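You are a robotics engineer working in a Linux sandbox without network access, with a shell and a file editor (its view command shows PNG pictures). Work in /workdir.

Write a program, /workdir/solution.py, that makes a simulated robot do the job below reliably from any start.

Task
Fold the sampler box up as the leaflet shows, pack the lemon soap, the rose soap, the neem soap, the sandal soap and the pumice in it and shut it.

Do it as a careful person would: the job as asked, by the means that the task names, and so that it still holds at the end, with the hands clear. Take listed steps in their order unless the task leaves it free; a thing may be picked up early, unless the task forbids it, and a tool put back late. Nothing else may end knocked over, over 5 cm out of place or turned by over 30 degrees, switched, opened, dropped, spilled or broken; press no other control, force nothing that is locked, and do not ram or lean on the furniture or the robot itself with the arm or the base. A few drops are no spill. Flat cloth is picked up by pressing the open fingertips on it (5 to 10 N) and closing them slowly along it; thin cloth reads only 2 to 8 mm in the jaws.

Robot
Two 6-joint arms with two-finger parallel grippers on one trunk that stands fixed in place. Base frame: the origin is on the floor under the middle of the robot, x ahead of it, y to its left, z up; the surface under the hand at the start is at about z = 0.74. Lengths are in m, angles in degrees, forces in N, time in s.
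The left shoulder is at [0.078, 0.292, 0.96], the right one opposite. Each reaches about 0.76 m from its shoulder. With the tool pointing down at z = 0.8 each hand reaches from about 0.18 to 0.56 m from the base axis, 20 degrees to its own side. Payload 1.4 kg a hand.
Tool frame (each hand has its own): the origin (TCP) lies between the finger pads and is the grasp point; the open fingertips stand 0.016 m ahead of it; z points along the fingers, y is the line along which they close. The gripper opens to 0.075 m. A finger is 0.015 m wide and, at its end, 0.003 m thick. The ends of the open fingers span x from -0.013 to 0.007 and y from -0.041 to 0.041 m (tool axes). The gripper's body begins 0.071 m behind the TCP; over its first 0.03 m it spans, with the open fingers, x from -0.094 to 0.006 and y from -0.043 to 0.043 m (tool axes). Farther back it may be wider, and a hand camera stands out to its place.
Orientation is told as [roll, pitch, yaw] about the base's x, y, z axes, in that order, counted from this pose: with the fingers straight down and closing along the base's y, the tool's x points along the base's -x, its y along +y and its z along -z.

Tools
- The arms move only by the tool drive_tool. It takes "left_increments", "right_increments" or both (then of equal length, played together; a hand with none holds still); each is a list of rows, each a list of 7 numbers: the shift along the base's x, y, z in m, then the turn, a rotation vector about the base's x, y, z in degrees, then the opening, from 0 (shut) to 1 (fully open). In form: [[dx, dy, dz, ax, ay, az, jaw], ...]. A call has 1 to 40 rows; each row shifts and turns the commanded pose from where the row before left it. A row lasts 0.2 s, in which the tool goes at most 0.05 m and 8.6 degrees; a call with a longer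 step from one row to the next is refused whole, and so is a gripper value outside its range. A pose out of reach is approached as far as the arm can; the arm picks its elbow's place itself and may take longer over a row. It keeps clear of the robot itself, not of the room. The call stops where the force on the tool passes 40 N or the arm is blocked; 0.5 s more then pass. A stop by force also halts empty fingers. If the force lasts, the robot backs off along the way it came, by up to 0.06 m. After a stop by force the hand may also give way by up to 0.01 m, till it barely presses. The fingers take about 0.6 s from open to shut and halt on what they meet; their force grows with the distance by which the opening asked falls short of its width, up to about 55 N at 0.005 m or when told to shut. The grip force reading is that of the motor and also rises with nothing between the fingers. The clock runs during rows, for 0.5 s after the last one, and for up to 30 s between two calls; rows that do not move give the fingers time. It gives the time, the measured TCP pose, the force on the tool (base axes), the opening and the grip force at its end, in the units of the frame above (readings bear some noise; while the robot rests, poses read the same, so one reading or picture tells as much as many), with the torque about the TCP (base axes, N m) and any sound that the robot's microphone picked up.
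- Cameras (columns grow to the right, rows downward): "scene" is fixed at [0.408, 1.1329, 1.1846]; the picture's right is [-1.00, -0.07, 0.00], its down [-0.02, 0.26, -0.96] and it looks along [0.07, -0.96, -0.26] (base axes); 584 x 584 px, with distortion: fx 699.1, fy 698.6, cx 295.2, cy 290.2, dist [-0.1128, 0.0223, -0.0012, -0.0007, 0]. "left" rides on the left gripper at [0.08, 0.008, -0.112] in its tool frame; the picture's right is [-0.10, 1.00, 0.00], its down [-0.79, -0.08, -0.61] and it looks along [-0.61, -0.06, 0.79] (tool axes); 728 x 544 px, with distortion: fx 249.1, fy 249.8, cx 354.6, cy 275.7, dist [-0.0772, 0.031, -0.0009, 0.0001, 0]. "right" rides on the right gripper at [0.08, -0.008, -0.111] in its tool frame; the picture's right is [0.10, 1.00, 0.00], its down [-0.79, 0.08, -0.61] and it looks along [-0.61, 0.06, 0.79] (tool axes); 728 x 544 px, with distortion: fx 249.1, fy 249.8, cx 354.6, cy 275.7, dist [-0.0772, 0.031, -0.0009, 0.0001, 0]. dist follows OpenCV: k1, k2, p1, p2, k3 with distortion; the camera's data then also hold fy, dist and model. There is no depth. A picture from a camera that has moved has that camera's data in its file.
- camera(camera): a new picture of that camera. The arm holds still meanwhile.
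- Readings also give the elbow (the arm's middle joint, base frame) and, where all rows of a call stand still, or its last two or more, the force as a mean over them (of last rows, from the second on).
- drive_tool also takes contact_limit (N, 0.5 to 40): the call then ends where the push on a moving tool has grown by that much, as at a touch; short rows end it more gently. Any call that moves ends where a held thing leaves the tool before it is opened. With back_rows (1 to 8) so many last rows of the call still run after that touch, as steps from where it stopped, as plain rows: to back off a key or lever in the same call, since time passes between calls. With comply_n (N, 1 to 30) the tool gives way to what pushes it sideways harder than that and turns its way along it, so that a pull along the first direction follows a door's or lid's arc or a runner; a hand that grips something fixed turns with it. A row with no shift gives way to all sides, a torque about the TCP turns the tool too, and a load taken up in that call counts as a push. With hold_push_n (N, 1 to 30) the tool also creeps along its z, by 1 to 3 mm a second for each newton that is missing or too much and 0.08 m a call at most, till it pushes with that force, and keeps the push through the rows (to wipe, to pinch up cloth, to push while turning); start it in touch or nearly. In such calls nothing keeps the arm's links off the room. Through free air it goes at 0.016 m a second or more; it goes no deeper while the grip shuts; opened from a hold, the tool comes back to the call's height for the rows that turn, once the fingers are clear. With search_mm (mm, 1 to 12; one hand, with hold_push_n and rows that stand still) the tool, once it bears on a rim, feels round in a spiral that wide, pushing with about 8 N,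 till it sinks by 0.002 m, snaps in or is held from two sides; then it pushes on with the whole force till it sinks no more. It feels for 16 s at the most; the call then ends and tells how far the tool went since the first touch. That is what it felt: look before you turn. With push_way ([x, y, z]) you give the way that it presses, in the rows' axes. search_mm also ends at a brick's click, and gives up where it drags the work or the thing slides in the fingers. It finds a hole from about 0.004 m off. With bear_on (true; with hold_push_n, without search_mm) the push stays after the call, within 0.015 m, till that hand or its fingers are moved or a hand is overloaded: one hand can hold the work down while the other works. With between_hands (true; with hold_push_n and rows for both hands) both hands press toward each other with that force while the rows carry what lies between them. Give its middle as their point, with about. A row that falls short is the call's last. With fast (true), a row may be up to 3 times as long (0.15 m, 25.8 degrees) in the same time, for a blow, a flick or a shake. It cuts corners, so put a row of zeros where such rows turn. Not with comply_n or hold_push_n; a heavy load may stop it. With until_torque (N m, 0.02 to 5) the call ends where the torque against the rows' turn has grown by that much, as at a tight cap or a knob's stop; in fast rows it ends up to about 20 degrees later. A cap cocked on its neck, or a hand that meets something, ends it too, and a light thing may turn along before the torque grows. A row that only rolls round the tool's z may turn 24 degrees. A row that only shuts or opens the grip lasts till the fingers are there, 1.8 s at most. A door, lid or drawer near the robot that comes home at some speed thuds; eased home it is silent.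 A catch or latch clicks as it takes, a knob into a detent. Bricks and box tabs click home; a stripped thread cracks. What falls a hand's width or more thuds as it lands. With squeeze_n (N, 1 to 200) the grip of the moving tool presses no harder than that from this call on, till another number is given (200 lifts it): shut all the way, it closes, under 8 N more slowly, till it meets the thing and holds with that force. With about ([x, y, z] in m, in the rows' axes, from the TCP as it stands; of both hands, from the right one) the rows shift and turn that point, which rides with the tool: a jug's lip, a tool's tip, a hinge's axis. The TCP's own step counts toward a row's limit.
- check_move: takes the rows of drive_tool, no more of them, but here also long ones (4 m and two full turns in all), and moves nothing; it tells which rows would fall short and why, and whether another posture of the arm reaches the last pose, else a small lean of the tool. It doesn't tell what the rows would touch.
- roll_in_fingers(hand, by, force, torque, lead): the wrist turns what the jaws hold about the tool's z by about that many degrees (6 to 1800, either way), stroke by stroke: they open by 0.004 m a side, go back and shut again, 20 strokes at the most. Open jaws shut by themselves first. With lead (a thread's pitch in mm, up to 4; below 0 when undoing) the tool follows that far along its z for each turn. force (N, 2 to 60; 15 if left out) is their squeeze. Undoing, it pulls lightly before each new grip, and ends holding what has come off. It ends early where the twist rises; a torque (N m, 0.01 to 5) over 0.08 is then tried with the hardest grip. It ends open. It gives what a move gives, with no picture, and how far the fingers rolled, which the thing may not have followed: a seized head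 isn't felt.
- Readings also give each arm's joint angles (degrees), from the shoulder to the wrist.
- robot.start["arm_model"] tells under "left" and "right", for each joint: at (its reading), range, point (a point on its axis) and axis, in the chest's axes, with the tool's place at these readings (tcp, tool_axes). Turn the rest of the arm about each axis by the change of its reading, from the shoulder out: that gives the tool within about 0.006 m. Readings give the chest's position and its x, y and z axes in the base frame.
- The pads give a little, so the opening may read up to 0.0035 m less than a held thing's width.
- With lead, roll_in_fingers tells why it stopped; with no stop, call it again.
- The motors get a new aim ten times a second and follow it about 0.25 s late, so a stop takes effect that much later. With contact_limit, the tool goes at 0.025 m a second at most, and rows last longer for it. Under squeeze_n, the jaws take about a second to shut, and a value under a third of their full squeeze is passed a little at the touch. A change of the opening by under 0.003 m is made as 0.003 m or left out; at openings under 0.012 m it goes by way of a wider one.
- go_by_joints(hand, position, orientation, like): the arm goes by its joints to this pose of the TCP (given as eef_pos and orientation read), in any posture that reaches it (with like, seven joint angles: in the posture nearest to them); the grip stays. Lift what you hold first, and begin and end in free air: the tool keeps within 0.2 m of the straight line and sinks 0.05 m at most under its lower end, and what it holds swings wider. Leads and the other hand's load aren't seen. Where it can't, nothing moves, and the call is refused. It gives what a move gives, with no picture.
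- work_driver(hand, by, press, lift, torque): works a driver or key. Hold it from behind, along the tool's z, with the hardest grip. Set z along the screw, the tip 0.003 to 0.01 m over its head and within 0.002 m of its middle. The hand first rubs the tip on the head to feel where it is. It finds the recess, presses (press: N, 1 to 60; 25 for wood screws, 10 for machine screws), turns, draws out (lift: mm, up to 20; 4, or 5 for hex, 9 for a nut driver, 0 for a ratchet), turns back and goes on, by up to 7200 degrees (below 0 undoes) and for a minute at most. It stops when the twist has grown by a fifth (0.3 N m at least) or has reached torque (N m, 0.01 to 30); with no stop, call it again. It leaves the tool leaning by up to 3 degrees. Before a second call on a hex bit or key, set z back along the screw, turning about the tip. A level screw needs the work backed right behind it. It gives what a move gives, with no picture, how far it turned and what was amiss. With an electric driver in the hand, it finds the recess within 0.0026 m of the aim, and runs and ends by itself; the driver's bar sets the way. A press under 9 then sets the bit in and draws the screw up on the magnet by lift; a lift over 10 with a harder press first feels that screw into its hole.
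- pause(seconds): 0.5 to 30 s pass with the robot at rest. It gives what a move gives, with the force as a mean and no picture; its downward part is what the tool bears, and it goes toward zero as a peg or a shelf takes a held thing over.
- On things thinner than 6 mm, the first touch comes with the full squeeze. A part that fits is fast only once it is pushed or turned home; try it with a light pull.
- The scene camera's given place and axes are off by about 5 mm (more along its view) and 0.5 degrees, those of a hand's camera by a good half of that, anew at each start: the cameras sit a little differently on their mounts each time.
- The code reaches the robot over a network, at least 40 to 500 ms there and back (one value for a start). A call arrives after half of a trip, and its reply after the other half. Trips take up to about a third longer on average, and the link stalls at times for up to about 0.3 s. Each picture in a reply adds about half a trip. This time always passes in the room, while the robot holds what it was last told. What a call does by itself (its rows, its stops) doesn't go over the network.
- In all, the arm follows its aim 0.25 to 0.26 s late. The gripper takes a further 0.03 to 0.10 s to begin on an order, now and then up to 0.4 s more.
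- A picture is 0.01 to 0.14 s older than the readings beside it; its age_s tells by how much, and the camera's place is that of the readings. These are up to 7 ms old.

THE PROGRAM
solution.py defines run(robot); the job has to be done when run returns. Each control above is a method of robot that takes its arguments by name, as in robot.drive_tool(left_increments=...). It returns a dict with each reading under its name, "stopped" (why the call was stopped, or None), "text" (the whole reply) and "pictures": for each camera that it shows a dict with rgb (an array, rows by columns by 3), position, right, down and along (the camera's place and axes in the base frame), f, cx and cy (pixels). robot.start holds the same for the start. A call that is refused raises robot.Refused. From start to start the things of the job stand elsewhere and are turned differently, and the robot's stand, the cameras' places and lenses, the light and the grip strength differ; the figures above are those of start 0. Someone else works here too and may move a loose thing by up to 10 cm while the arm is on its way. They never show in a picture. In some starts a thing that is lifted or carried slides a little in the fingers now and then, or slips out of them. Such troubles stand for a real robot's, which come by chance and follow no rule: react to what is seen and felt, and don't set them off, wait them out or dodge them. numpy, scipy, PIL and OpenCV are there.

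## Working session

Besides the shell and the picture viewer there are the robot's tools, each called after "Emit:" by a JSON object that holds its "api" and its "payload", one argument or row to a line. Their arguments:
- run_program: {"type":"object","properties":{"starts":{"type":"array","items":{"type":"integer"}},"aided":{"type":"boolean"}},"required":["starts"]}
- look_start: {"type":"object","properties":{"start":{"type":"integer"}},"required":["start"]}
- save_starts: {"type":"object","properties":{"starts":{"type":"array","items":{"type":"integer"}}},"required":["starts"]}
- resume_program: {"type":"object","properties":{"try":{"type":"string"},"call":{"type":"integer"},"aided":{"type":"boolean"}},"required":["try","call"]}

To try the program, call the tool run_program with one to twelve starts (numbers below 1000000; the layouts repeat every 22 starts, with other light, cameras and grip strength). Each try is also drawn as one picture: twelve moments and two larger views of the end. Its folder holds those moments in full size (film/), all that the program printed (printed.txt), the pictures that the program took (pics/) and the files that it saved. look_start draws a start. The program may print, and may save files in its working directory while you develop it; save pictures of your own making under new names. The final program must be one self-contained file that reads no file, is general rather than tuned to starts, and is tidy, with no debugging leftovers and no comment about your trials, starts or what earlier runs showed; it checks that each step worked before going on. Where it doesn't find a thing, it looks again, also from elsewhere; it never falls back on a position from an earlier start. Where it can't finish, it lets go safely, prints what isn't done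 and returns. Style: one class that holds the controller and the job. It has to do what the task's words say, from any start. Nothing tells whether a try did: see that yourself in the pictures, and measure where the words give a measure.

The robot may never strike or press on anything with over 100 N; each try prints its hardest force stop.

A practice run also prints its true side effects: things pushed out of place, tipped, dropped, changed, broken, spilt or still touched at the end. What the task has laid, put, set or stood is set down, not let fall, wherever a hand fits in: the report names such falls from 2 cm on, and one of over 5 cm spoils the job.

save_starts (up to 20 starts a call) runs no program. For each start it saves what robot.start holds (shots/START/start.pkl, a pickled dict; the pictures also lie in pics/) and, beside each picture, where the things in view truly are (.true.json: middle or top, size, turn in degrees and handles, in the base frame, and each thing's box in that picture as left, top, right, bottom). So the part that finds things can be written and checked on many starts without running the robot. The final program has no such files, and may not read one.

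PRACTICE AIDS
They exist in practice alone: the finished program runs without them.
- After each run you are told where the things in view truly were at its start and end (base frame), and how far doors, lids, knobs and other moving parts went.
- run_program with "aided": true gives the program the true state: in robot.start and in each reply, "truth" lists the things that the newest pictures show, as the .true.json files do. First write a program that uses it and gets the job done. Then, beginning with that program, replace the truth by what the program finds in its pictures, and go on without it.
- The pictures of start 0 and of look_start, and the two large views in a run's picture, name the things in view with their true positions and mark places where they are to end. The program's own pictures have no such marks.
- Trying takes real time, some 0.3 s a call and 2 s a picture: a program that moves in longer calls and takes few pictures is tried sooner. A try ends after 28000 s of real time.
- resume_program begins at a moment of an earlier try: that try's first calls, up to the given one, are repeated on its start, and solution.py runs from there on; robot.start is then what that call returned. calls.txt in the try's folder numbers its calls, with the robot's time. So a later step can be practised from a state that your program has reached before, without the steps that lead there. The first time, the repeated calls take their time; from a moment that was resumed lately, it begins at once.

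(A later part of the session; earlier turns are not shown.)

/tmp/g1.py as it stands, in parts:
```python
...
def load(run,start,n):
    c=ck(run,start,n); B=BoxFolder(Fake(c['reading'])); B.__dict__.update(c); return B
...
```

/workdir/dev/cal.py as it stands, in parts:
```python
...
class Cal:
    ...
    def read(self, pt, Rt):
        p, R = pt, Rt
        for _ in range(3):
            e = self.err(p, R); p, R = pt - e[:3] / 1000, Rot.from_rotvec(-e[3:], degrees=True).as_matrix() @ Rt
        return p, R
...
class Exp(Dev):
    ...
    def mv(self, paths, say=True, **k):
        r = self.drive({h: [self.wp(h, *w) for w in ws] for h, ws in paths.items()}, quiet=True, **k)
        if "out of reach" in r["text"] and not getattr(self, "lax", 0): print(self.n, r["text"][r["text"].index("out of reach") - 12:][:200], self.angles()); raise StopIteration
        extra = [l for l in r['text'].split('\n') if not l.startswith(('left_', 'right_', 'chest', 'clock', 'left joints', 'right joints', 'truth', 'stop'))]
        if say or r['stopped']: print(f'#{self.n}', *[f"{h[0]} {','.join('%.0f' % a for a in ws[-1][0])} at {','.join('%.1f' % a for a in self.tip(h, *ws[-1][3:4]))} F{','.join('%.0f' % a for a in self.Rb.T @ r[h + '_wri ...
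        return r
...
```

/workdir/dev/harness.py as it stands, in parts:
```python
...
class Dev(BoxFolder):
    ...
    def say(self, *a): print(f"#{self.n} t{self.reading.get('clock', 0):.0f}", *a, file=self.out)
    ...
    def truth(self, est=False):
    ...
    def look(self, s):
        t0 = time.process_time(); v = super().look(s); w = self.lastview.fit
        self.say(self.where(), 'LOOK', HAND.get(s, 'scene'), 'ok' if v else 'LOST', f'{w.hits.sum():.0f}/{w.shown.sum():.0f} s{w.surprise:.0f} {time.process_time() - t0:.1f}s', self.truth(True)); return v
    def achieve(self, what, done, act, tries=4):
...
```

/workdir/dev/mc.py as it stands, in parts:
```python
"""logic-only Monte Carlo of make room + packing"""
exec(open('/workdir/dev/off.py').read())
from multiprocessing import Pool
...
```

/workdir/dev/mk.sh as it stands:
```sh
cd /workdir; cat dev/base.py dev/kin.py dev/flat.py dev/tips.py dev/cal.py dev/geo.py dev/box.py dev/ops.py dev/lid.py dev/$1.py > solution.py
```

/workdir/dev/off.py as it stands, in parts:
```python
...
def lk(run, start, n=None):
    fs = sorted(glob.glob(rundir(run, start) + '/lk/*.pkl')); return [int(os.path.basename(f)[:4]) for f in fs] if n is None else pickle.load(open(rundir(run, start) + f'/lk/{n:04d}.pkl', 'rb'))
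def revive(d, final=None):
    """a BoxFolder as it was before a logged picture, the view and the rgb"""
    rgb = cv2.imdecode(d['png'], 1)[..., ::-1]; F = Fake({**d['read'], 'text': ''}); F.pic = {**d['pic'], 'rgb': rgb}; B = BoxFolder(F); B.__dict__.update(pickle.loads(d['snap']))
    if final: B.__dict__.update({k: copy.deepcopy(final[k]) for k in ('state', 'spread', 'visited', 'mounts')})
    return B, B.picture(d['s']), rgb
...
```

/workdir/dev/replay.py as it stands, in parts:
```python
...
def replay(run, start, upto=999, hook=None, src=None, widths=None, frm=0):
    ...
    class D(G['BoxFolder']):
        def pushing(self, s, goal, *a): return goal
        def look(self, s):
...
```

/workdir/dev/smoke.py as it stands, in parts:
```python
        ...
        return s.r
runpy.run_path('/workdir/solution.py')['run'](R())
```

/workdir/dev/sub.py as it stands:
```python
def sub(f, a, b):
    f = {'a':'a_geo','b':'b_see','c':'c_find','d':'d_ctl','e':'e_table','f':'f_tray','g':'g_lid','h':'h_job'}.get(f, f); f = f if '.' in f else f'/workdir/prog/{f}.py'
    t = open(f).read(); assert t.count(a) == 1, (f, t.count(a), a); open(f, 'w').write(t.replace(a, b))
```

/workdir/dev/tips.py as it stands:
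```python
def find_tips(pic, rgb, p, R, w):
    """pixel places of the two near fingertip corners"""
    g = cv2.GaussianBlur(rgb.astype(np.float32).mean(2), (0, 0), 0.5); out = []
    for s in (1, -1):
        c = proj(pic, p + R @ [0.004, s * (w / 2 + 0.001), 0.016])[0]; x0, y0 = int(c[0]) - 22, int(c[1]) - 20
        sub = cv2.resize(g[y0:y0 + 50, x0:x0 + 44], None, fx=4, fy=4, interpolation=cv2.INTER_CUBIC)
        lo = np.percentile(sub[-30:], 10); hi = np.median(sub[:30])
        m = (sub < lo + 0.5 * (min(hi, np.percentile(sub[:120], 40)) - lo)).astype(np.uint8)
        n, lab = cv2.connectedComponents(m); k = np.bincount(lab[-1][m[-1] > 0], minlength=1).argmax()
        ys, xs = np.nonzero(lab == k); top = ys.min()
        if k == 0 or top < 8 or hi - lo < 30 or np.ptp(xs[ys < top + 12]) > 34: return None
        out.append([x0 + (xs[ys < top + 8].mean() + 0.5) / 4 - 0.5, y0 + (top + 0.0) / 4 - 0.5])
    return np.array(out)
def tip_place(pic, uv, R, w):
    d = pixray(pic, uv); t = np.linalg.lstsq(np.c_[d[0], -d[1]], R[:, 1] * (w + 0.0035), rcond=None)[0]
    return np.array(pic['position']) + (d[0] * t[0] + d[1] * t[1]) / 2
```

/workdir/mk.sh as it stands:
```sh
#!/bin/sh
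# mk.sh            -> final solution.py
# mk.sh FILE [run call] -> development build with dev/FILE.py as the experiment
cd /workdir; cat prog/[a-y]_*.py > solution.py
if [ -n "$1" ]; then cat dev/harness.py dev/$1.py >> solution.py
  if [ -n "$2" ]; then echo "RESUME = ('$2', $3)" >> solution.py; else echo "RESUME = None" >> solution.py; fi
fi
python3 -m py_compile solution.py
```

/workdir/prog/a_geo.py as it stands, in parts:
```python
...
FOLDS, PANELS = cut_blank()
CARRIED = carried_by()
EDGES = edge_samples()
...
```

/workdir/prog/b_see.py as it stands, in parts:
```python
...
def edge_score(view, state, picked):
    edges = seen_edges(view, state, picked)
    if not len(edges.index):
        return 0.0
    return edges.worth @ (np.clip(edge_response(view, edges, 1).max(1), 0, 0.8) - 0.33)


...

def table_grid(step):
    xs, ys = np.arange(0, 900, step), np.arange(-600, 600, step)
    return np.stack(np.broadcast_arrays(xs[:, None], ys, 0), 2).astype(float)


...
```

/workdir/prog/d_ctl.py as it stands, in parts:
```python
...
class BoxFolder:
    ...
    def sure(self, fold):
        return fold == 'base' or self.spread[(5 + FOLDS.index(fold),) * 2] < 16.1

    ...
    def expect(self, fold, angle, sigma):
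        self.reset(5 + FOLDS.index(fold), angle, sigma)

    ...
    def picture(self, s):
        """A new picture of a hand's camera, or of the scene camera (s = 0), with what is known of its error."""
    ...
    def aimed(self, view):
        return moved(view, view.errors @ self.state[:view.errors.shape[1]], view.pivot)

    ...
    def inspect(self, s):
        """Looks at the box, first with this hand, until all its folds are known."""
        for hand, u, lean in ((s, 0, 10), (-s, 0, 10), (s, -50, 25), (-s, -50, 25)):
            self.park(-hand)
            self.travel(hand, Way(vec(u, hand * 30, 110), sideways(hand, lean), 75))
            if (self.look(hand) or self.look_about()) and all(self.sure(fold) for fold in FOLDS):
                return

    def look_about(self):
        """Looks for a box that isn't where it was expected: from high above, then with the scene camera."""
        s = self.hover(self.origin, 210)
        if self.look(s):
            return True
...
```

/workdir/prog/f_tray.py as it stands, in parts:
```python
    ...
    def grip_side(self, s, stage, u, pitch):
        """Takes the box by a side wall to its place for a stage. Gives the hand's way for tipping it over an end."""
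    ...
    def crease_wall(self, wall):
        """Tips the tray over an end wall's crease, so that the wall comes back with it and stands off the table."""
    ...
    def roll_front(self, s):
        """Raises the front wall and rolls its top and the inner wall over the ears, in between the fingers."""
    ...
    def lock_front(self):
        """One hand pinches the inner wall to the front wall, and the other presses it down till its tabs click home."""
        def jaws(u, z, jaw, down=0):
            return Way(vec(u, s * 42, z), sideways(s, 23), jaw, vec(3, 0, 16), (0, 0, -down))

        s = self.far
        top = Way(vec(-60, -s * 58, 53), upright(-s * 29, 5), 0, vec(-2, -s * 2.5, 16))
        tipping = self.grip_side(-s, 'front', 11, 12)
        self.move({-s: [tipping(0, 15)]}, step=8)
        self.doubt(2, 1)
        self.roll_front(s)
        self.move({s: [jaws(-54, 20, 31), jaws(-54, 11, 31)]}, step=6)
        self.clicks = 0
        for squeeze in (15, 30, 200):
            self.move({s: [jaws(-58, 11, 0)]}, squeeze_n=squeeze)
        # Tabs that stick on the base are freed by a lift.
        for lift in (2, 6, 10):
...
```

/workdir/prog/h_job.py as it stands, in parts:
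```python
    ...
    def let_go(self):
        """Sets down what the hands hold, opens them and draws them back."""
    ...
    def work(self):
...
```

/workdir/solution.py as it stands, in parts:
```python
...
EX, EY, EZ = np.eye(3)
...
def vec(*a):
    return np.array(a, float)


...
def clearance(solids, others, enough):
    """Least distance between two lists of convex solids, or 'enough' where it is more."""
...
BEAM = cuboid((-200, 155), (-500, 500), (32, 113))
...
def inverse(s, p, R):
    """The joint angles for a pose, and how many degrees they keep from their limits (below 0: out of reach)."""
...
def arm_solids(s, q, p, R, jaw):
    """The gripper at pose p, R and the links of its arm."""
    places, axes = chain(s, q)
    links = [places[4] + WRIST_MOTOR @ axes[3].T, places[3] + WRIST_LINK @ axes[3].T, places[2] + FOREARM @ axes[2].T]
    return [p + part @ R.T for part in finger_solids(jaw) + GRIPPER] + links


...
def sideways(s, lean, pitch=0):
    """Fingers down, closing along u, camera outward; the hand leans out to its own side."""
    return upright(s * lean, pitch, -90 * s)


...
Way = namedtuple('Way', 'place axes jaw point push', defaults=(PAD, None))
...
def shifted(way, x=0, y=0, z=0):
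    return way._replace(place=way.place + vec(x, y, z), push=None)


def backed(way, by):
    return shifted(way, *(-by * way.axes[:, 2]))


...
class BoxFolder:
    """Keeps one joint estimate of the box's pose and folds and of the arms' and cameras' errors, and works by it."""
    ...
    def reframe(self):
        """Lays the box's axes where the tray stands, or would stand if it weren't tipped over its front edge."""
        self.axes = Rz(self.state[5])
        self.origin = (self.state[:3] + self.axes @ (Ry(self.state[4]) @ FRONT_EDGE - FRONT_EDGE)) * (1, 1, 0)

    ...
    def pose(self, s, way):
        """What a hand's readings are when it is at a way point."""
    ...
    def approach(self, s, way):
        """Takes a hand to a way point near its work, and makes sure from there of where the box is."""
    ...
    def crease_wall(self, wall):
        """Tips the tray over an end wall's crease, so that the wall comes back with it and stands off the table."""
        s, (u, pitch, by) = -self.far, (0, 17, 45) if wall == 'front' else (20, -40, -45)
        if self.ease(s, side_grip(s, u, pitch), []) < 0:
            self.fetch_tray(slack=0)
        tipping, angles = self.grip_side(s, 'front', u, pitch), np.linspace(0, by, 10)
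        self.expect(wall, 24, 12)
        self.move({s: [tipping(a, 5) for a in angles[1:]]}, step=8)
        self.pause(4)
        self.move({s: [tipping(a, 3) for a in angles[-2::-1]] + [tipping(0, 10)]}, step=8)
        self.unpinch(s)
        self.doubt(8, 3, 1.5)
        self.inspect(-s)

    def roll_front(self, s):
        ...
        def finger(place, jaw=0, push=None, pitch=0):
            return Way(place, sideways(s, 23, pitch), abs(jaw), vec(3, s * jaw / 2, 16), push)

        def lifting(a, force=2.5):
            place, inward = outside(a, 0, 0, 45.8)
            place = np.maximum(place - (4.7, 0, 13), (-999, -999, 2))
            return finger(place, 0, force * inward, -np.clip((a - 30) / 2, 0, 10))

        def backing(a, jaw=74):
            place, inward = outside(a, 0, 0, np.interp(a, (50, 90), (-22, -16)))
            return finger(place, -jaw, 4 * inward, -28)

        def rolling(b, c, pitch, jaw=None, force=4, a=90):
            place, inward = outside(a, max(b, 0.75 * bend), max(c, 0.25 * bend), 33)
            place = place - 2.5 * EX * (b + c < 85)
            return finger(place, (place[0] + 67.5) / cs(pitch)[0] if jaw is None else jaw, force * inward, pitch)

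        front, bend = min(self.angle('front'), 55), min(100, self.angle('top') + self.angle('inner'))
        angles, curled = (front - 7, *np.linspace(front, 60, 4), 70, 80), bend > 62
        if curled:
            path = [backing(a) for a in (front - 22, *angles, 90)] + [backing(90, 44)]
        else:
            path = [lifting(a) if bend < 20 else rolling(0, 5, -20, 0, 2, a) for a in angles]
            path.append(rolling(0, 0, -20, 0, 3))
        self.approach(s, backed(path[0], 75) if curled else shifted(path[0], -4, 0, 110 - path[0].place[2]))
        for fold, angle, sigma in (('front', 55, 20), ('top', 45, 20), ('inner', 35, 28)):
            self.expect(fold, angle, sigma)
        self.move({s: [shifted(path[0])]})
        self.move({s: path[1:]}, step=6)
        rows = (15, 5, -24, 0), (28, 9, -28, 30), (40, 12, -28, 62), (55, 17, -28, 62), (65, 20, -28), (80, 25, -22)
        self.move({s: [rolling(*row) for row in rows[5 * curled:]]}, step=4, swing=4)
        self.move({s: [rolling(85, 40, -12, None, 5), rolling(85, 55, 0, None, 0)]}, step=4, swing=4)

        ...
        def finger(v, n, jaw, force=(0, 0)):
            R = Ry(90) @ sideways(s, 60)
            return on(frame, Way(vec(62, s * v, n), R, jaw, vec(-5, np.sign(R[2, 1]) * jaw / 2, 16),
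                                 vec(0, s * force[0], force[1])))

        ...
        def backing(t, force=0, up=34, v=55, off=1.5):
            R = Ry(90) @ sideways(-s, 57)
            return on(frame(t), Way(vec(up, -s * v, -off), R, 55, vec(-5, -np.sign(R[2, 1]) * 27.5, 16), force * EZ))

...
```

```bash
cd /workdir; ls runs | tail -3; sed -n '/===== crease the front/,$p' runs/128_start181/log.txt | cut -c1-190 | sed -E 's/ (sl|sr|fl|fr|bl|br)[-0-9]+~?(\([-0-9?]+\))?//g' | head -38
```

```text
126_start188
126_start189
128_start181
#201 t419 ===== crease the front wall [358,15,-1 e-0,-2,+0.6]
#202 t421 approach:2<grip_side:8 l@0,27,110 w33.6 F0,-0,0 [358,15,-1] 
#203 t426 approach:2<grip_side:8 l@-2,81,85 w33.6 F-2,0,0 [358,15,-1] 
#204 t426 approach:4<grip_side:8 LOOK left ok 213/230 s3 0.1s [358,15,-1 e-0,-2,+0.6]
#205 t428 grip_side:9<crease_wall:5 l@-3,81,23 w33.6 F-0,0,0 [358,15,-1] 
#206 t429 pinch:1<grip_side:10 l@-3,81,23 w2.2 g55 F0,0,2 [359,15,0] 
#207 t430 grip_side:14<crease_wall:5 l@-4,80,24 w2.2 g55 F-4,2,0 [396,15,0] 
#208 t433 crease_wall:7 l@-41,81,61 w2.2 g55 F2,-2,2 [374,16,0 t43] F43 
#209 t438 crease_wall:8 [374,17,1 t43] F43 
#210 t440 crease_wall:9 l@-1,83,22 w2.2 g55 F1,-1,7 [396,17,0] F21 B2 
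#211 t442 unpinch:3<crease_wall:10 l@9,81,77 w32.2 F1,0,-1 [396,18,0] F21 B2 
#212 t446 park:6<inspect:3 l@-121,279,136 w74.9 F2,-0,0 [396,18,0] 
#213 t449 inspect:4<crease_wall:12 r@1,-30,112 w74.9 F-1,-0,0 [396,18,0] F21 B2 
#214 t449 inspect:5<crease_wall:12 LOOK right ok 235/291 s3 0.1s [396,18,0 e-1,-3,-0.0] F21(28) B2
#214 t449 ===== lock the front wall [396,18,0 e-1,-3,-0.0] F21(28) B2
#215 t452 park:6<grip_side:7 r@-109,-284,136 w74.9 F1,1,0 [396,18,0] 
#216 t453 park:6<grip_side:7 r@-115,-286,135 w74.9 F1,1,0 [396,18,0] 
#217 t454 approach:2<grip_side:8 l@-120,278,136 w33.6 F-1,1,-1 [396,18,0] 
#218 t458 approach:2<grip_side:8 l@9,81,85 w33.6 F-1,0,1 [396,18,0] F21 B2 
#219 t458 approach:4<grip_side:8 LOOK left ok 171/210 s8 0.2s [396,18,0 e-1,-3,+0.1] F21(28) B2
#220 t459 grip_side:9<lock_front:7 l@7,81,24 w33.6 F0,-0,1 [396,18,0] F21 B2 
#221 t460 pinch:1<grip_side:10 l@6,82,23 w2.2 g55 F-2,0,0 [396,18,0] F21 B2 
#222 t461 grip_side:14<lock_front:7 l@5,82,23 w2.2 g55 F-2,1,-0 [396,18,0] F21 B2 
#223 t462 lock_front:8 l@8,83,21 w2.2 g54 F-2,1,11 [397,18,0] F21 B2 
#224 t464 approach:2<roll_front:30 r@-116,-286,135 w0.0 g42 F0,0,-0 [397,18,0] F21 B2 
#225 t466 approach:2<roll_front:30 r@-172,-41,112 w0.0 g42 F-1,-0,-0 [397,18,0] F21 B2 
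#226 t467 approach:2<roll_front:30 r@-168,-36,112 w0.0 g42 F-1,-1,0 [397,18,0] F21 B2 
#227 t467 approach:4<roll_front:30 LOOK right ok 168/188 s39 0.1s [397,18,0 e-2,-3,-0.0] F21 B2
#228 t469 roll_front:33<lock_front:10 r@-166,-37,26 w0.0 g42 F-1,-0,1 [398,18,0] F18 B2 
#229 t474 roll_front:34<lock_front:10 r@-65,-36,93 w0.0 g43 F-1,-0,-0 [398,18,0] F84 T7 I6 B2 
#230 t480 roll_front:36<lock_front:10 r@-49,-35,37 w44.4 F0,0,4 [399,17,1] F90 T93 I11 B2 
#231 t482 roll_front:37<lock_front:10 r@-48,-35,31 w31.7 F-1,-2,3 [398,18,1] F90 T98 I34 
#232 t483 lock_front:11 r@-49,-31,17 w30.7 F1,-0,5 [399,18,1] F90 T98 I50 
#233 t485 lock_front:14 r@-53,-31,15 w23.3 g12 F0,1,4 [398,18,1] F89 T97 I63 
#234 t486 lock_front:14 r@-54,-32,15 w17.8 g21 F0,2,4 [398,18,1] F90 T79 I88 
#235 t486 lock_front:14 r@-58,-32,15 w8.4 g55 F1,3,4 [399,18,1] F90 T69 I111 B2 
#236 t488 lock_front:21 r@-59,-33,14 w8.4 g54 F3,2,13 [399,18,1] F90 T69 I111 B2 
#237 t490 unpinch:3<lock_front:24 l@17,80,73 w32.2 F-0,-0,-0 [399,18,1 t1] F90 T70 I110 
```

```bash
cd /workdir && grep -n "^def edge_score" -A14 prog/b_see.py; grep -a -n -E 'LOOK.* T[0-9]+~?\([0-9]+\?\)| LOOK.* T7[0-9].* I2' runs/092_start0/log.txt runs/093_start21/log.txt runs/10[1-5]_start25/log.txt runs/08[5-9]*/log.txt | sed -E 's/ (sl|sr|fl|fr|bl|br)[-0-9]+~?(\([-0-9?]+\))?//g; s/runs.//; s/.log.txt:[0-9]+//' | cut -c1-150 | head -40
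```

```text
117:def edge_score(view, state, picked):
118-    edges = seen_edges(view, state, picked)
119-    if not len(edges.index):
120-        return 0.0
121-    return edges.worth @ (np.clip(edge_response(view, edges, 1).max(1), 0, 0.8) - 0.33)
122-
123-
124-def edge_gradients(edges, state, pivot):
125-    """How each edge moves across the picture with the box's pose, its folds and the camera's pose."""
126-    axes, origins = edges.frames
127-    moment = np.cross(edges.point, edges.across)
128-
129-    def turning(about, through):
130-        return np.radians(moment @ about.T + edges.across @ np.cross(through, about).T)
131-
092_start0:#228 t544 inspect:5 LOOK left ok 212/257 s18 0.2s [395,-16,4 e-4,-1,-0.8] F50(55?) T56(45?) I24(35?)
092_start0:#231 t550 inspect:5 LOOK right ok 254/272 s7 0.3s [395,-16,4 e-5,-0,-0.9] F50(47) T56(45?) I24(35?)
092_start0:#234 t557 inspect:5 LOOK left ok 185/230 s3 0.2s [395,-16,4 e-4,-0,-0.8] F50 T56(45?) I24(35?)
092_start0:#237 t563 inspect:5 LOOK right ok 216/235 s1 0.3s [395,-16,4 e-4,-0,-0.8] F50 T56(45?) I24(35?)
092_start0:#241 t572 approach:4<grip_side:4 LOOK left ok 179/220 s1 0.7s [395,-16,4 e-4,-0,-0.9] F50 T56(45?) I24(35?)
092_start0:#248 t583 approach:4<roll_front:29 LOOK right ok 195/205 s2 0.1s [404,4,1 e-3,-0,-0.9] F50 T56(45?) I24(35?)
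092_start0:#261 t615 inspect:5 LOOK left ok 236/264 s1 0.3s [405,4,1 e-5,-1,-0.2] F30(55?) T46(45?) I20(35?)
092_start0:#264 t621 inspect:5 LOOK right ok 238/258 s9 0.2s [405,4,1 e-4,-1,-0.3] F30(26) T46(45?) I20(35?)
092_start0:#267 t627 inspect:5 LOOK left ok 213/243 s2 0.2s [405,4,1 e-4,-1,-0.3] F30 T46(45?) I20(35?)
092_start0:#270 t633 inspect:5 LOOK right ok 195/214 s1 0.2s [405,4,1 e-4,-1,-0.3] F30 T46(45?) I20(35?)
093_start21:#312 t656 inspect:5 LOOK right ok 263/281 s2 0.4s [416,-33,-2 e+5,-1,+0.4] F51(45) T55(45?) I40(35?)
093_start21:#315 t662 inspect:5 LOOK left ok 260/285 s7 0.2s [416,-33,-2 e+5,-2,+0.6] F51(45) T55(45?) I40(35?)
093_start21:#318 t668 inspect:5 LOOK right ok 189/221 s4 0.6s [416,-33,-2 e+5,-2,+0.5] F51(47) T55(45?) I40(35?)
093_start21:#321 t674 inspect:5 LOOK left ok 188/226 s2 0.7s [416,-33,-2 e+5,-2,+0.6] F51 T55(45?) I40(35?)
093_start21:#325 t683 approach:4<grip_side:4 LOOK right ok 191/203 s1 0.2s [416,-33,-2 e+5,-2,+0.6] F51 T55(45?) I40(35?)
093_start21:#331 t691 approach:4<roll_front:29 LOOK left ok 206/230 s5 0.1s [415,-34,-1 e+6,-2,+0.2] F50 T55(45?) I40(35?)
101_start25:#220 t460 inspect:5 LOOK right ok 227/253 s7 0.3s [409,-48,-3 e-3,-0,+0.3] F51(47) T56(45?) I42(35?)
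101_start25:#223 t466 inspect:5 LOOK left ok 238/270 s7 0.1s [409,-48,-3 e-4,-1,+0.4] F51(48) T56(45?) I42(35?)
101_start25:#226 t472 inspect:5 LOOK right ok 168/187 s4 0.4s [409,-48,-3 e-4,-1,+0.3] F51 T56(45?) I42(35?)
101_start25:#229 t477 inspect:5 LOOK left ok 179/213 s2 0.5s [409,-48,-3 e-4,-1,+0.4] F51 T56(45?) I42(35?)
101_start25:#233 t485 approach:4<grip_side:4 LOOK right ok 154/188 s3 0.2s [409,-48,-3 e-4,-1,+0.4] F51 T56(45?) I42(35?)
101_start25:#239 t493 approach:4<roll_front:29 LOOK left ok 200/209 s5 0.1s [404,-51,-1 e-2,-1,+0.5] F51 T56(45?) I42(35?)
101_start25:#251 t516 inspect:5 LOOK right ok 211/224 s3 0.1s [411,-55,-4 e-3,-0,+0.5] F17(55?) T73(45?) I22(35?)
101_start25:#254 t521 inspect:5 LOOK left ok 234/273 s6 0.2s [411,-55,-4 e-4,-0,+0.5] F17(13) T73~(45?) I22(35?)
101_start25:#257 t527 inspect:5 LOOK right ok 270/289 s4 0.4s [411,-55,-4 e-4,-0,+0.5] F17 T73(63?) I22(34?)
101_start25:#261 t533 inspect:5 LOOK left ok 276/321 s2 0.5s [411,-55,-4 e-4,-0,+0.5] F17 T73(61) I22(36)
101_start25:#265 t542 approach:4<grip_side:4 LOOK right ok 271/315 s10 0.1s [411,-55,-4 e-4,+0,+0.5] F17 T73(63) I22(33)
101_start25:#271 t549 approach:4<roll_front:29 LOOK left ok 300/345 s5 0.1s [405,-51,-1 e-4,-3,+0.2] F17 T73(66) I22(30)
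101_start25:#283 t571 inspect:5 LOOK right ok 228/238 s1 0.1s [403,-49,-2 e-4,-1,+0.0] F16(55?) T88~(45?) I26(35?)
101_start25:#286 t577 inspect:5 LOOK left ok 238/250 s9 0.3s [403,-49,-2 e-4,-1,+0.1] F16(12) T77~(45?) I26(35?)
101_start25:#289 t582 inspect:5 LOOK right ok 287/300 s4 0.3s [403,-49,-2 e-4,-1,+0.1] F16 T77 I26(29?)
101_start25:#292 t588 inspect:5 LOOK left ok 296/314 s3 0.1s [403,-49,-2 e-4,-1,+0.1] F16 T77(74) I26(31)
101_start25:#296 t596 approach:4<grip_side:4 LOOK right ok 287/304 s6 0.4s [403,-49,-2 e-4,-1,+0.1] F16 T77(73) I26(31)
101_start25:#302 t603 approach:4<roll_front:29 LOOK left ok 311/356 s2 0.1s [404,-50,-1 e-5,-3,+0.5] F16 T77 I26(30)
101_start25:#314 t626 inspect:5 LOOK right ok 225/249 s1 0.1s [403,-48,-2 e-4,+0,+0.3] F15(55?) T81~(45?) I29(35?)
101_start25:#317 t632 inspect:5 LOOK left ok 244/273 s6 0.2s [403,-48,-2 e-4,-0,+0.4] F15 T78~(45?) I29(35?)
101_start25:#320 t638 inspect:5 LOOK right ok 296/313 s4 0.3s [403,-48,-2 e-4,-0,+0.3] F15 T78(69) I29(38)
104_start25:#218 t458 inspect:5 LOOK right ok 219/257 s9 0.4s [412,-46,-4 e-3,+1,+0.4] F50(46) T55(45?) I35(35?)
104_start25:#221 t464 inspect:5 LOOK left ok 249/276 s6 0.2s [412,-46,-4 e-5,-0,+0.6] F50(47) T55(45?) I35(35?)
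104_start25:#224 t469 inspect:5 LOOK right ok 172/195 s5 0.5s [412,-46,-4 e-4,+0,+0.5] F50 T55(45?) I35(35?)
```

```bash
cd /workdir && cat > /tmp/e.py <<'EOF'
exec(open('/workdir/dev/sub.py').read())
sub('b', '''def table_grid(step):
''', '''def front_by_edges(views, state):
    """The angles of the front wall, its top and the inner wall at which their edges best match some pictures."""
    def score(angles):
        return sum(edge_score(view, np.r_[state[:6], angles, state[9:20]], picked) for view in views)

    picked = CARRIED[EDGES.panel, FOLDS.index('front')]
    curls = [(min(0.7 * bend, 70), max(0.3 * bend, bend - 70)) for bend in range(0, 181, 9)]
    return max(((front, *curl) for front in range(0, 91, 2) for curl in curls), key=score)


def table_grid(step):
''')
EOF
python3 /tmp/e.py; cat > /tmp/r.py <<'EOF'
import sys; sys.path.insert(0,'/workdir/dev')
from off import *
from replay import replay
for run, st, ns, nxt in ((92,0,(231,234,237),241),(92,0,(264,267,270),270),(93,21,(315,318,321),325),(101,25,(223,226,229),233),(101,25,(254,257,261),265),(101,25,(286,289,292),296),(104,25,(218,221,224),224),(128,181,(214,),219)):
    B = revive(lk(run, st, nxt))[0]; vs = []
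    for n in ns:
        b, v, _ = revive(lk(run, st, n)); vs.append(B.aimed(v) if v.errors.shape[1] <= len(B.state) else b.aimed(v))
    T = lk(run, st, nxt)['T']; t0 = time.process_time()
    print(run, st, np.round(front_by_edges(vs, B.state)), 'true', T['F'], T['T'], T['I'], f'{time.process_time() - t0:.1f}s', 'single', [np.round(front_by_edges([v], B.state)) for v in vs])
for upto in (288, 326):
    B, G = replay(126, 181, upto, widths={'lock_front': 0}, frm=999)
    print(181, front_by_edges([B.aimed(v) for v in B.recent], B.state), len(B.recent))
EOF
python3 /tmp/r.py
```

```text
92 0 [50. 57. 24.] true 50.3 56.0 23.5 2.7s single [array([48, 70, 56]), array([50., 57., 24.]), array([50., 57., 24.])]
92 0 [32. 44. 19.] true 29.9 45.5 20.1 2.8s single [array([30., 44., 19.]), array([32., 44., 19.]), array([32., 44., 19.])]
93 21 [48. 69. 30.] true 50.7 55.2 40.2 2.7s single [array([48., 69., 30.]), array([48., 69., 30.]), array([48., 69., 30.])]
101 25 [48. 69. 30.] true 50.8 55.7 41.7 2.8s single [array([44, 70, 38]), array([48., 69., 30.]), array([48., 69., 30.])]
101 25 [22. 63. 27.] true 16.6 72.7 21.6 2.7s single [array([12., 69., 30.]), array([22., 63., 27.]), array([14., 69., 30.])]
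101 25 [12 70 38] true 16.2 77.3 26.0 2.7s single [array([ 14,  70, 110]), array([12, 70, 38]), array([10, 70, 38])]
104 25 [50. 63. 27.] true 50.3 55.3 35.2 2.7s single [array([50., 63., 27.]), array([44, 70, 38]), array([52., 63., 27.])]
128 181 [22.  6.  3.] true 21.0 1.3 0.3 0.9s single [array([22.,  6.,  3.])]
Trouble while trying to lock the front wall: the inner wall has not come down
181 (24, 6.3, 2.6999999999999997) 3
Trouble while trying to lock the front wall: the inner wall has not come down
Trouble while trying to lock the front wall: the inner wall has not come down
181 (12, 6.3, 2.6999999999999997) 3
```

```bash
cd /workdir && cat > /tmp/e.py <<'EOF'
exec(open('/workdir/dev/sub.py').read())
sub('d', '''all(self.sure(fold) for fold in FOLDS):
                return
''', '''all(self.sure(fold) for fold in FOLDS):
                return
        if self.recent and not (self.locked or self.sure('inner')):
            angles = front_by_edges([self.aimed(view) for view in self.recent], self.state)
            for fold, angle in zip(('front', 'top', 'inner'), angles):
                self.expect(fold, angle, 3)
''')
sub('f', '''        tipping = self.grip_side(-s, 'front', 11, 12)
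''', '''        if self.angle('front') < 15:
            self.crease_wall('front')
        tipping = self.grip_side(-s, 'front', 11, 12)
''')
EOF
python3 /tmp/e.py
sed -i "s/def pushing(self, s, goal, \*a): return goal/def pushing(self, s, goal, *a): return super().pushing(s, goal, *a) if self.angle('ear', 1, 1) > 50 else goal/" dev/replay.py
cat > /tmp/r.py <<'EOF'
import sys, os, pickle, types; sys.path.insert(0,'/workdir/dev')
from replay import replay
def hook(B, v, G, before):
    if B.robot.f[:3] == '262':
        sys.modules['sol'] = types.ModuleType('sol'); sys.modules['sol'].Goal = G['Goal']; G['Goal'].__module__ = 'sol'
        d = {k: v for k, v in B.__dict__.items() if k not in ('robot', 'mishaps', 'recent', 'reading')}; d.update(n=222, k=9)
        os.makedirs('/workdir/runs/126_start181/ck', exist_ok=True); pickle.dump(d, open('/workdir/runs/126_start181/ck/222.pkl', 'wb'))
replay(126, 181, 263, hook, frm=262)
EOF
python3 /tmp/r.py
cat > dev/x14.py <<'EOF'
def experiment(D):
    D.approach = lambda *a: None; mv = D.move; n = [0]
    def move(paths, **k):
        n[0] += 1
        if n[0] == 1: mv(paths, **k); D.picture(-1); D.say(D.truth())
        elif n[0] == 2:
            for w in paths[-1]: mv({-1: [w]}, **k)
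            D.picture(-1)
        else: mv(paths, **k)
    D.move = move; D.roll_front(-1); del D.move, D.approach
    D.let_go(); D.inspect(1); D.work()
experiment.stop = 'crease the back'
experiment.tries = 2
EOF
sh mk.sh x14 126_start181 222
```

```text
262_right roll_front 161/197 [393.3  11.4  -0.    0.   -1.2  -0.1] F24±0.4 sl90±0.2 fl86±0.3 bl88±0.3 sr88±0.3 fr87±0.3 br92±0.3 FTI [19.  0. 36.]/[21.  0. 36.]
```

Emit:
{"api": "resume_program", "payload": {
  "try": "126_start181",
  "call": 222,
  "aided": true
}}

```text
start 181: the program ran to its end; ended at 625 s after 100 calls; force stops 0; side effects: none; picture: runs/129_start181/film.png
truly, at the start (base frame, m): sampler box middle [0.314, -0.044, 0.741], turned -85.0 degrees; lemon soap middle [0.5, 0.256, 0.749], turned -23.0 degrees; sampler box inside top [0.315, -0.044, 0.743], turned -85.0 degrees; rose soap middle [0.33, -0.234, 0.749], turned -56.0 degrees; neem soap middle [0.275, 0.207, 0.749], turned -58.0 degrees; sandal soap middle [0.569, -0.26, 0.749], turned -25.0 degrees; pumice middle [0.38, 0.165, 0.749], turned -73.0 degrees; sampler box left side middle [0.305, 0.061, 0.741], turned to -0.0 degrees (shut 90.0, open 0.0); sampler box right side middle [0.322, -0.15, 0.741], turned to -0.0 degrees (shut 90.0, open 0.0); sampler box right front ear middle [0.232, -0.158, 0.741], turned to -0.0 degrees (shut 90.0, open 0.0); sampler box left front ear middle [0.215, 0.054, 0.741], turned to -0.0 degrees (shut 90.0, open 0.0); sampler box left back ear middle [0.393, 0.069, 0.741], turned to 0.0 degrees (shut 90.0, open 0.0); sampler box right back ear middle [0.411, -0.143, 0.741], turned to 0.0 degrees (shut 90.0, open 0.0); sampler box front wall middle [0.225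, -0.052, 0.741], turned to -0.0 degrees (shut 90.0, open 0.0); sampler box wall top middle [0.197, -0.054, 0.741], turned to -0.0 degrees (shut 90.0, open 0.0); sampler box back wall middle [0.403, -0.037, 0.741], turned to -0.0 degrees (shut 90.0, open 0.0)
truly, at the end (base frame, m): sampler box middle [0.4, 0.013, 0.742], turned -88.0 degrees; lemon soap middle [0.5, 0.256, 0.749], turned -23.0 degrees; sampler box inside top [0.401, 0.013, 0.743], turned -88.0 degrees; rose soap middle [0.33, -0.234, 0.749], turned -56.0 degrees; neem soap middle [0.275, 0.207, 0.749], turned -58.0 degrees; sandal soap middle [0.569, -0.26, 0.749], turned -25.0 degrees; pumice middle [0.38, 0.213, 0.749], turned 0.0 degrees; sampler box wall top middle [0.338, 0.011, 0.791], turned to 81.1 degrees (shut 90.0, open 0.0); sampler box right side middle [0.402, -0.068, 0.766], turned to 91.6 degrees (shut 90.0, open 0.0); sampler box right back ear middle [0.462, -0.038, 0.765], turned to 91.6 degrees (shut 90.0, open 0.0); sampler box inner wall middle [0.342, 0.011, 0.767], turned to 98.0 degrees (shut 90.0, open 0.0); sampler box front wall middle [0.335, 0.011, 0.766], turned to 89.5 degrees (shut 90.0, open 0.0); sampler box left back ear middle [0.463, 0.07, 0.766], turned to 81.2 degrees (shut 90.0, open 0.0); sampler box left side middle [0.397, 0.095, 0.766], turned to 89.6 degrees (shut 90.0, open 0.0); sampler box back wall middle [0.489, 0.016, 0.742], turned to 2.1 degrees (shut 90.0, open 0.0); sampler box lid middle [0.573, 0.019, 0.748], turned to 2.4 degrees (shut 90.0, open 0.0)
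truly, parts that move: sampler box left side turns from 90 (shut) to 0 (open) degrees: -0 at the start, -0 to 156.4 on the way, 89.6 at the end; sampler box right side turns from 90 (shut) to 0 (open) degrees: -0 at the start, -0 to 155.1 on the way, 91.6 at the end; sampler box right front ear turns from 90 (shut) to 0 (open) degrees: -0 at the start, -60 to 151.5 on the way, 89.6 at the end; sampler box left front ear turns from 90 (shut) to 0 (open) degrees: -0 at the start, -64.5 to 149.2 on the way, 89.6 at the end; sampler box left back ear turns from 90 (shut) to 0 (open) degrees: 0 at the start, -59.2 to 152.1 on the way, 81.2 at the end; sampler box right back ear turns from 90 (shut) to 0 (open) degrees: 0 at the start, -57.3 to 156.4 on the way, 91.6 at the end; sampler box front wall turns from 90 (shut) to 0 (open) degrees: -0 at the start, -0.1 to 90.5 on the way, 89.5 at the end; sampler box wall top turns from 90 (shut) to 0 (open) degrees: -0 at the start, -0 to 98.3 on the way, 81.1 at the end
Trouble while trying to lock the front wall: the inner wall has not come down
```

```bash
cd /workdir; d=$(ls -d runs/* | tail -1); echo $d; cat $d/log.txt | cut -c1-190 | sed -E 's/ (sl|sr|fl|fr|bl|br)[-0-9]+~?(\([-0-9?]+\))?//g' | grep -v -E 'park|inspect:4|approach:2' | head -44; ls $d/pics | grep png | head -8
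```

```text
runs/129_start181
#223 t457 roll_front:33 r@-168,-38,21 w0.0 g40 F-1,-1,1 [395,12,0] F18 
#224 t457 [395,12,0] F18
#225 t459 roll_front:34 r@-163,-39,31 w0.0 g40 F-3,-0,-0 [395,13,0] F24 
#226 t460 roll_front:34 r@-151,-38,49 w0.0 g40 F-1,-1,-0 [395,13,0] F32 T3 I3 
#227 t462 roll_front:34 r@-135,-37,67 w0.0 g39 F-0,-0,0 [395,13,0] F42 T6 I5 
#228 t463 roll_front:34 r@-119,-37,80 w0.0 g40 F-2,-1,-1 [395,13,0 t1] F52 T7 I6 
#229 t465 roll_front:34 r@-101,-37,88 w0.0 g40 F-4,-3,-0 [395,13,0 t1] F62 T7 I6 
#230 t466 roll_front:34 r@-84,-38,92 w0.0 g40 F-2,-1,0 [395,13,0] F72 T7 I6 
#231 t468 roll_front:34 r@-64,-39,94 w0.0 g40 F-2,0,0 [396,13,0] F85 T7 I6 B2 
#233 t474 roll_front:36 r@-47,-37,39 w44.2 F0,-1,2 [396,12,1] F90 T91 I11 B2 
#234 t476 roll_front:37 r@-47,-37,32 w32.4 F-1,-2,3 [396,12,1] F90 T98 I32 
#235 t477 unpinch:3<let_go:10 l@23,80,72 w25.2 F1,-0,-1 [396,12,1] F90 T98 I32 
#236 t479 unpinch:3<let_go:10 r@-48,-55,82 w44.2 F-0,-0,-1 [394,6,2] F53 T56 I14 
#239 t486 inspect:5 LOOK left ok 219/249 s11 0.1s [394,6,2 e-2,-4,+0.5] F52(55?) T55(45?) I14(35?)
#243 t492 inspect:5 LOOK right ok 271/309 s17 0.3s [394,6,2 e-2,-2,+0.1] F52 T55(38?) I14(36?)
#247 t498 inspect:5 LOOK left ok 275/329 s13 0.2s [394,6,2 e-1,-4,+0.3] F52 T55(30?) I14(40?)
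#250 t503 inspect:5 LOOK right ok 277/325 s13 0.2s [394,6,2 e-1,-3,+0.1] F52 T55(32?) I14(37)
#250 t503 ===== lock the front wall [394,6,2 e-1,-3,+0.1] F52 T55(32?) I14(37)
#254 t510 approach:4<grip_side:8 LOOK left ok 290/316 s10 0.1s [394,6,2 e-1,-3,+0.1] F52 T55(32) I14(38)
#255 t512 grip_side:9<lock_front:9 l@11,80,23 w33.6 F-1,1,-0 [394,6,2] F52 T55 I14 
#256 t513 pinch:1<grip_side:10 l@11,80,23 w2.2 g55 F0,0,2 [394,4,2] F52 T54 I14 
#257 t514 grip_side:14<lock_front:9 l@10,79,23 w2.2 g55 F2,-2,1 [396,14,0] F52 T54 I14 B2 
#258 t515 lock_front:10 l@11,79,21 w2.2 g55 F-1,-1,12 [396,14,0] F51 T54 I14 
#260 t518 approach:4<roll_front:30 LOOK right ok 256/295 s15 0.1s [396,14,0 e+0,+0,-0.6] F51 T54(35) I14(35)
#261 t520 roll_front:33<lock_front:12 r@-63,-38,40 w74.9 F-1,-1,1 [396,14,0] F51 T54 I14 
#262 t524 roll_front:34<lock_front:12 r@-51,-40,51 w49.9 g28 F-4,-1,0 [401,14,3 t2] F63 T7 I102 B2 
#263 t526 roll_front:36<lock_front:12 r@-56,-42,38 w47.8 g31 F-7,-5,20 [401,14,2] F59 T5 I115 B3 
#264 t528 roll_front:37<lock_front:12 r@-48,-42,35 w48.7 g54 F-5,-3,15 [401,14,2] F75 T5 I112 B3 
#265 t530 lock_front:13 r@-51,-41,28 w48.7 g55 F-5,-10,38 [401,14,2] F76 T5 I111 B3 
#266 t531 lock_front:16 r@-54,-41,27 w49.7 g18 F-2,-10,35 [401,14,2] F73 T10 I108 B3 
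#267 t532 lock_front:16 r@-64,-42,24 w50.2 g26 F-3,-8,30 [401,14,2] F58 T28 I94 B3 
#268 t533 lock_front:16 r@-64,-42,24 w49.9 g52 F-4,-10,29 [401,14,2] F58 T26 I96 B3 
#269 t534 lock_front:20 r@-63,-41,26 w49.9 g52 F-3,-6,26 [401,14,2] F58 T24 I98 B3 
#270 t535 lock_front:20 r@-63,-41,26 w49.9 g52 F-3,-7,23 [401,14,2] F58 T23 I98 B3 
#271 t537 lock_front:20 r@-63,-40,27 w49.9 g52 F-4,-9,19 [401,14,2] F58 T24 I98 B3 
#271 t537 TROUBLE RuntimeError('the inner wall has not come down') 
#272 t538 unpinch:3<let_go:10 l@19,79,72 w25.2 F-0,1,-1 [404,16,1] F58 T24 I98 
#273 t540 unpinch:3<let_go:10 r@-59,-57,78 w61.7 F-0,0,-1 [395,10,2] F52 T24 I65 
#276 t545 inspect:5 LOOK left ok 225/272 s14 0.2s [395,10,2 e-0,-4,+0.4] F52 T24(45?) I65(35?)
#279 t550 inspect:5 LOOK right ok 261/299 s7 0.3s [395,10,2 e-1,-3,+0.3] F52 T24(19?) I65(53?)
#282 t556 inspect:5 LOOK left ok 240/311 s6 0.4s [395,10,2 e-0,-3,+0.4] F52 T24(12?) I65(59?)
#285 t561 inspect:5 LOOK right ok 236/301 s7 0.2s [395,10,2 e-0,-3,+0.3] F52 T24(9?) I65(62?)
#285 t561 ===== lock the front wall [395,10,2 e-0,-3,+0.3] F52(36) T24(70) I65(47)
#289 t572 approach:4<grip_side:8 LOOK left ok 278/312 s6 0.1s [395,10,2 e-0,-3,+0.3] F52(40) T24(69) I65(46)
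263_right.png
265_right.png
274_right.png
281_left.png
286_right.png
290_left.png
293_right.png
297_left.png
```

```bash
cd /workdir
cat > /tmp/e.py <<'EOF'
exec(open('/workdir/dev/sub.py').read())
sub('b', '''    curls = [(min(0.7 * bend, 70), max(0.3 * bend, bend - 70)) for bend in range(0, 181, 9)]
    return max(((front, *curl) for front in range(0, 91, 2) for curl in curls), key=score)
''', '''    return max(product(range(0, 91, 2), (0, 25, 50, 75), range(0, 113, 8)), key=score)
''')
sub('f', '''        front, bend = min(self.angle('front'), 55), min(100, self.angle('top') + self.angle('inner'))
        angles, curled = (front - 7, *np.linspace(front, 60, 4), 70, 80), bend > 62
        if curled:
            path = [backing(a) for a in (front - 22, *angles, 90)] + [backing(90, 44)]
        else:
            path = [lifting(a) if bend < 20 else rolling(0, 5, -20, 0, 2, a) for a in angles]
            path.append(rolling(0, 0, -20, 0, 3))
        self.approach(s, backed(path[0], 75) if curled else shifted(path[0], -4, 0, 110 - path[0].place[2]))
        for fold, angle, sigma in (('front', 55, 20), ('top', 45, 20), ('inner', 35, 28)):
            self.expect(fold, angle, sigma)
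        self.move({s: [shifted(path[0])]})
        self.move({s: path[1:]}, step=6)
''', '''        def raising():
            front = min(self.angle('front'), 55)
            angles = front - 7, *np.linspace(front, 60, 4), 70, 80
            if curled:
                return [backing(a) for a in (front - 22, *angles, 90)] + [backing(90, 44)]
            return [lifting(a) if straight else rolling(0, 5, -20, 0, 2, a) for a in angles] + [rolling(0, 0, -20, 0, 3)]

        bend = min(100, self.angle('top') + self.angle('inner'))
        straight, curled = bend < 20, bend > 74
        start = raising()[0]
        self.approach(s, backed(start, 75) if curled else shifted(start, -4, 0, 110 - start.place[2]))
        start, *path = raising()
        for fold, angle, sigma in (('front', 55, 20), ('top', 45, 20), ('inner', 35, 28)):
            self.expect(fold, angle, sigma)
        if straight:
            self.move({s: [finger(start.place - 8 * EX, pitch=6)]})
        self.move({s: [shifted(start)]})
        self.move({s: path}, step=6)
''')
sub('f', '''            return [lifting(a) if straight else rolling(0, 5, -20, 0, 2, a) for a in angles] + [rolling(0, 0, -20, 0, 3)]
''', '''            ways = [lifting(a) if straight else rolling(0, 5, -20, 0, 2, a) for a in angles]
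            return ways + [rolling(0, 0, -20, 0, 3)]
''')
sub('f', '''        self.expect(wall, 24, 12)
''', '''        # The lid bends a little if it comes down on something that stands behind it.
        for fold in ('back', 'lid', 'flap'):
            self.expect(fold, self.angle(fold), 2)
        self.expect(wall, 24, 12)
''')
EOF
python3 /tmp/e.py; sh mk.sh; awk 'length>120' solution.py
cat > /tmp/r.py <<'EOF'
import sys; sys.path.insert(0,'/workdir/dev')
from off import *
from replay import replay
replay(126, 181, 288, widths={'lock_front': 0}, frm=250, src='/workdir/solution.py')
for run, st, ns, nxt in ((92,0,(231,234,237),241),(92,0,(264,267,270),270),(93,21,(315,318,321),325),(101,25,(223,226,229),233),(101,25,(254,257,261),265),(101,25,(286,289,292),296),(104,25,(218,221,224),224),(128,181,(214,),219),(129,181,(243,247,250),254),(129,181,(279,282,285),289)):
    B = revive(lk(run, st, nxt))[0]; vs = []
    for n in ns:
        b, v, _ = revive(lk(run, st, n)); vs.append(B.aimed(v) if v.errors.shape[1] <= len(B.state) else b.aimed(v))
    T = lk(run, st, nxt)['T']; t0 = time.process_time()
    print(run, st, np.round(front_by_edges(vs, B.state)), 'true', T['F'], T['T'], T['I'], f'{time.process_time() - t0:.1f}s')
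class R: Refused = KeyError; start = pickle.load(open('/workdir/shots/20/start.pkl', 'rb'))
D = BoxFolder(R())
for x0 in (378, 384, 398):
  for y0 in (-95, -45, 0):
    D.state[:6] = x0, y0, 0, 0, 0, 0; D.reframe(); s = 1; o = []
    for u, z, pitch in ((-172, 110, 0), (-168, 13, 0), (-176, 13, 0), (-176, 13, 6), (-176, 13, 9), (-174, 60, 3)):
        p, Rm, _ = D.pose(s, Way(vec(u, 42, z), sideways(s, 23, pitch), 0, vec(3, 0, 16))); q, m = inverse(s, p, Rm); o.append(f'{m:.0f}/{clearance(arm_solids(s, q, p, Rm, 0), [BEAM], 60):.0f}')
    print(x0, y0, o)
EOF
python3 /tmp/r.py | sed -E 's/ (sl|sr|fl|fr|bl|br)[-0-9]+±[0-9.]+//g'
```

```text
251_right crease_wall 268/292 [394.4  13.   -0.4   0.3   0.1   0.5] F23±1.2 L2±1.0 FTI [10.  0. 24.]/[11.  0. 30.]
255_left grip_side 222/236 [394.4  12.5  -0.5   0.2   0.1   0.5] F22±0.8 B2±0.9 L2±0.8 FTI [13.  0.  4.]/[20.  0. 10.]
262_right roll_front 166/200 [394.7  11.5  -0.    0.    0.1   0.1] F21±0.4 B2±0.7 FTI [20.  0. 36.]/[21.  0. 36.]
Trouble while trying to lock the front wall: the inner wall has not come down
276_left achieve 251/260 [394.1   9.8  -0.5  -0.   -0.    0.8] F55±20.0 T45±20.0 I35±28.0 B2±0.6 FTI [0. 0. 0.]/[0. 0. 0.]
281_right achieve 255/267 [394.9  10.6  -1.3   0.1  -0.1   0.8] F18±3.2 T45±20.0 I35±28.0 B2±0.6 FTI [11.  0.  0.]/[11.  0.  0.]
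284_left achieve 226/238 [395.2   9.8  -1.4   0.   -0.1   0.8] F20±1.2 T45±20.0 I35±28.0 B2±0.5 L2±0.5 FTI [18.  0.  0.]/[19.  0.  0.]
287_right achieve 209/235 [395.4  10.2  -1.5   0.1  -0.1   0.8] F20±0.9 T45±20.0 I35±28.0 B2±0.5 L2±0.4 FTI [17.  0.  0.]/[19.  0.  0.]
92 0 [46 75  8] true 50.3 56.0 23.5 8.6s
92 0 [28 50 16] true 29.9 45.5 20.1 9.0s
93 21 [52 50 48] true 50.7 55.2 40.2 8.6s
101 25 [52 50 48] true 50.8 55.7 41.7 8.6s
101 25 [16 50 48] true 16.6 72.7 21.6 8.5s
101 25 [12 75 32] true 16.2 77.3 26.0 8.1s
104 25 [50 75 16] true 50.3 55.3 35.2 8.1s
128 181 [24  0  8] true 21.0 1.3 0.3 2.6s
129 181 [46 75  0] true 51.6 54.6 13.9 8.2s
129 181 [54  0 88] true 51.6 23.5 65.0 8.3s
378 -95 ['58/47', '56/12', '55/4', '59/12', '60/15', '60/21']
378 -45 ['53/47', '45/12', '44/4', '47/12', '49/15', '49/21']
378 0 ['44/47', '35/12', '34/4', '38/12', '40/15', '40/21']
384 -95 ['57/53', '57/18', '56/10', '60/18', '61/21', '61/25']
384 -45 ['54/53', '46/18', '44/10', '48/18', '50/21', '50/25']
384 0 ['45/53', '36/18', '35/10', '39/18', '41/21', '41/25']
398 -95 ['57/60', '59/32', '58/24', '62/32', '64/35', '63/35']
398 -45 ['56/60', '48/32', '46/24', '50/32', '52/35', '52/35']
398 0 ['47/60', '38/32', '37/24', '41/32', '43/35', '43/35']
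```

```bash
cd /workdir && cat > dev/x14.py <<'EOF'
def experiment(D):
    s = -1; w = Way(vec(-150, s * 42, 4), sideways(s, 23), 0, vec(3, 0, 16))
    for fold, angle, sigma in (('front', 55, 20), ('top', 45, 20), ('inner', 35, 28)): D.expect(fold, angle, sigma)
    D.move({s: [shifted(w, z=60), w, shifted(w, z=80)]}, step=10)
    D.let_go(); D.inspect(1); D.work()
experiment.stop = 'fold the lid'
experiment.tries = 2
EOF
sh mk.sh x14 126_start181 222
```

```text
(no output)
```

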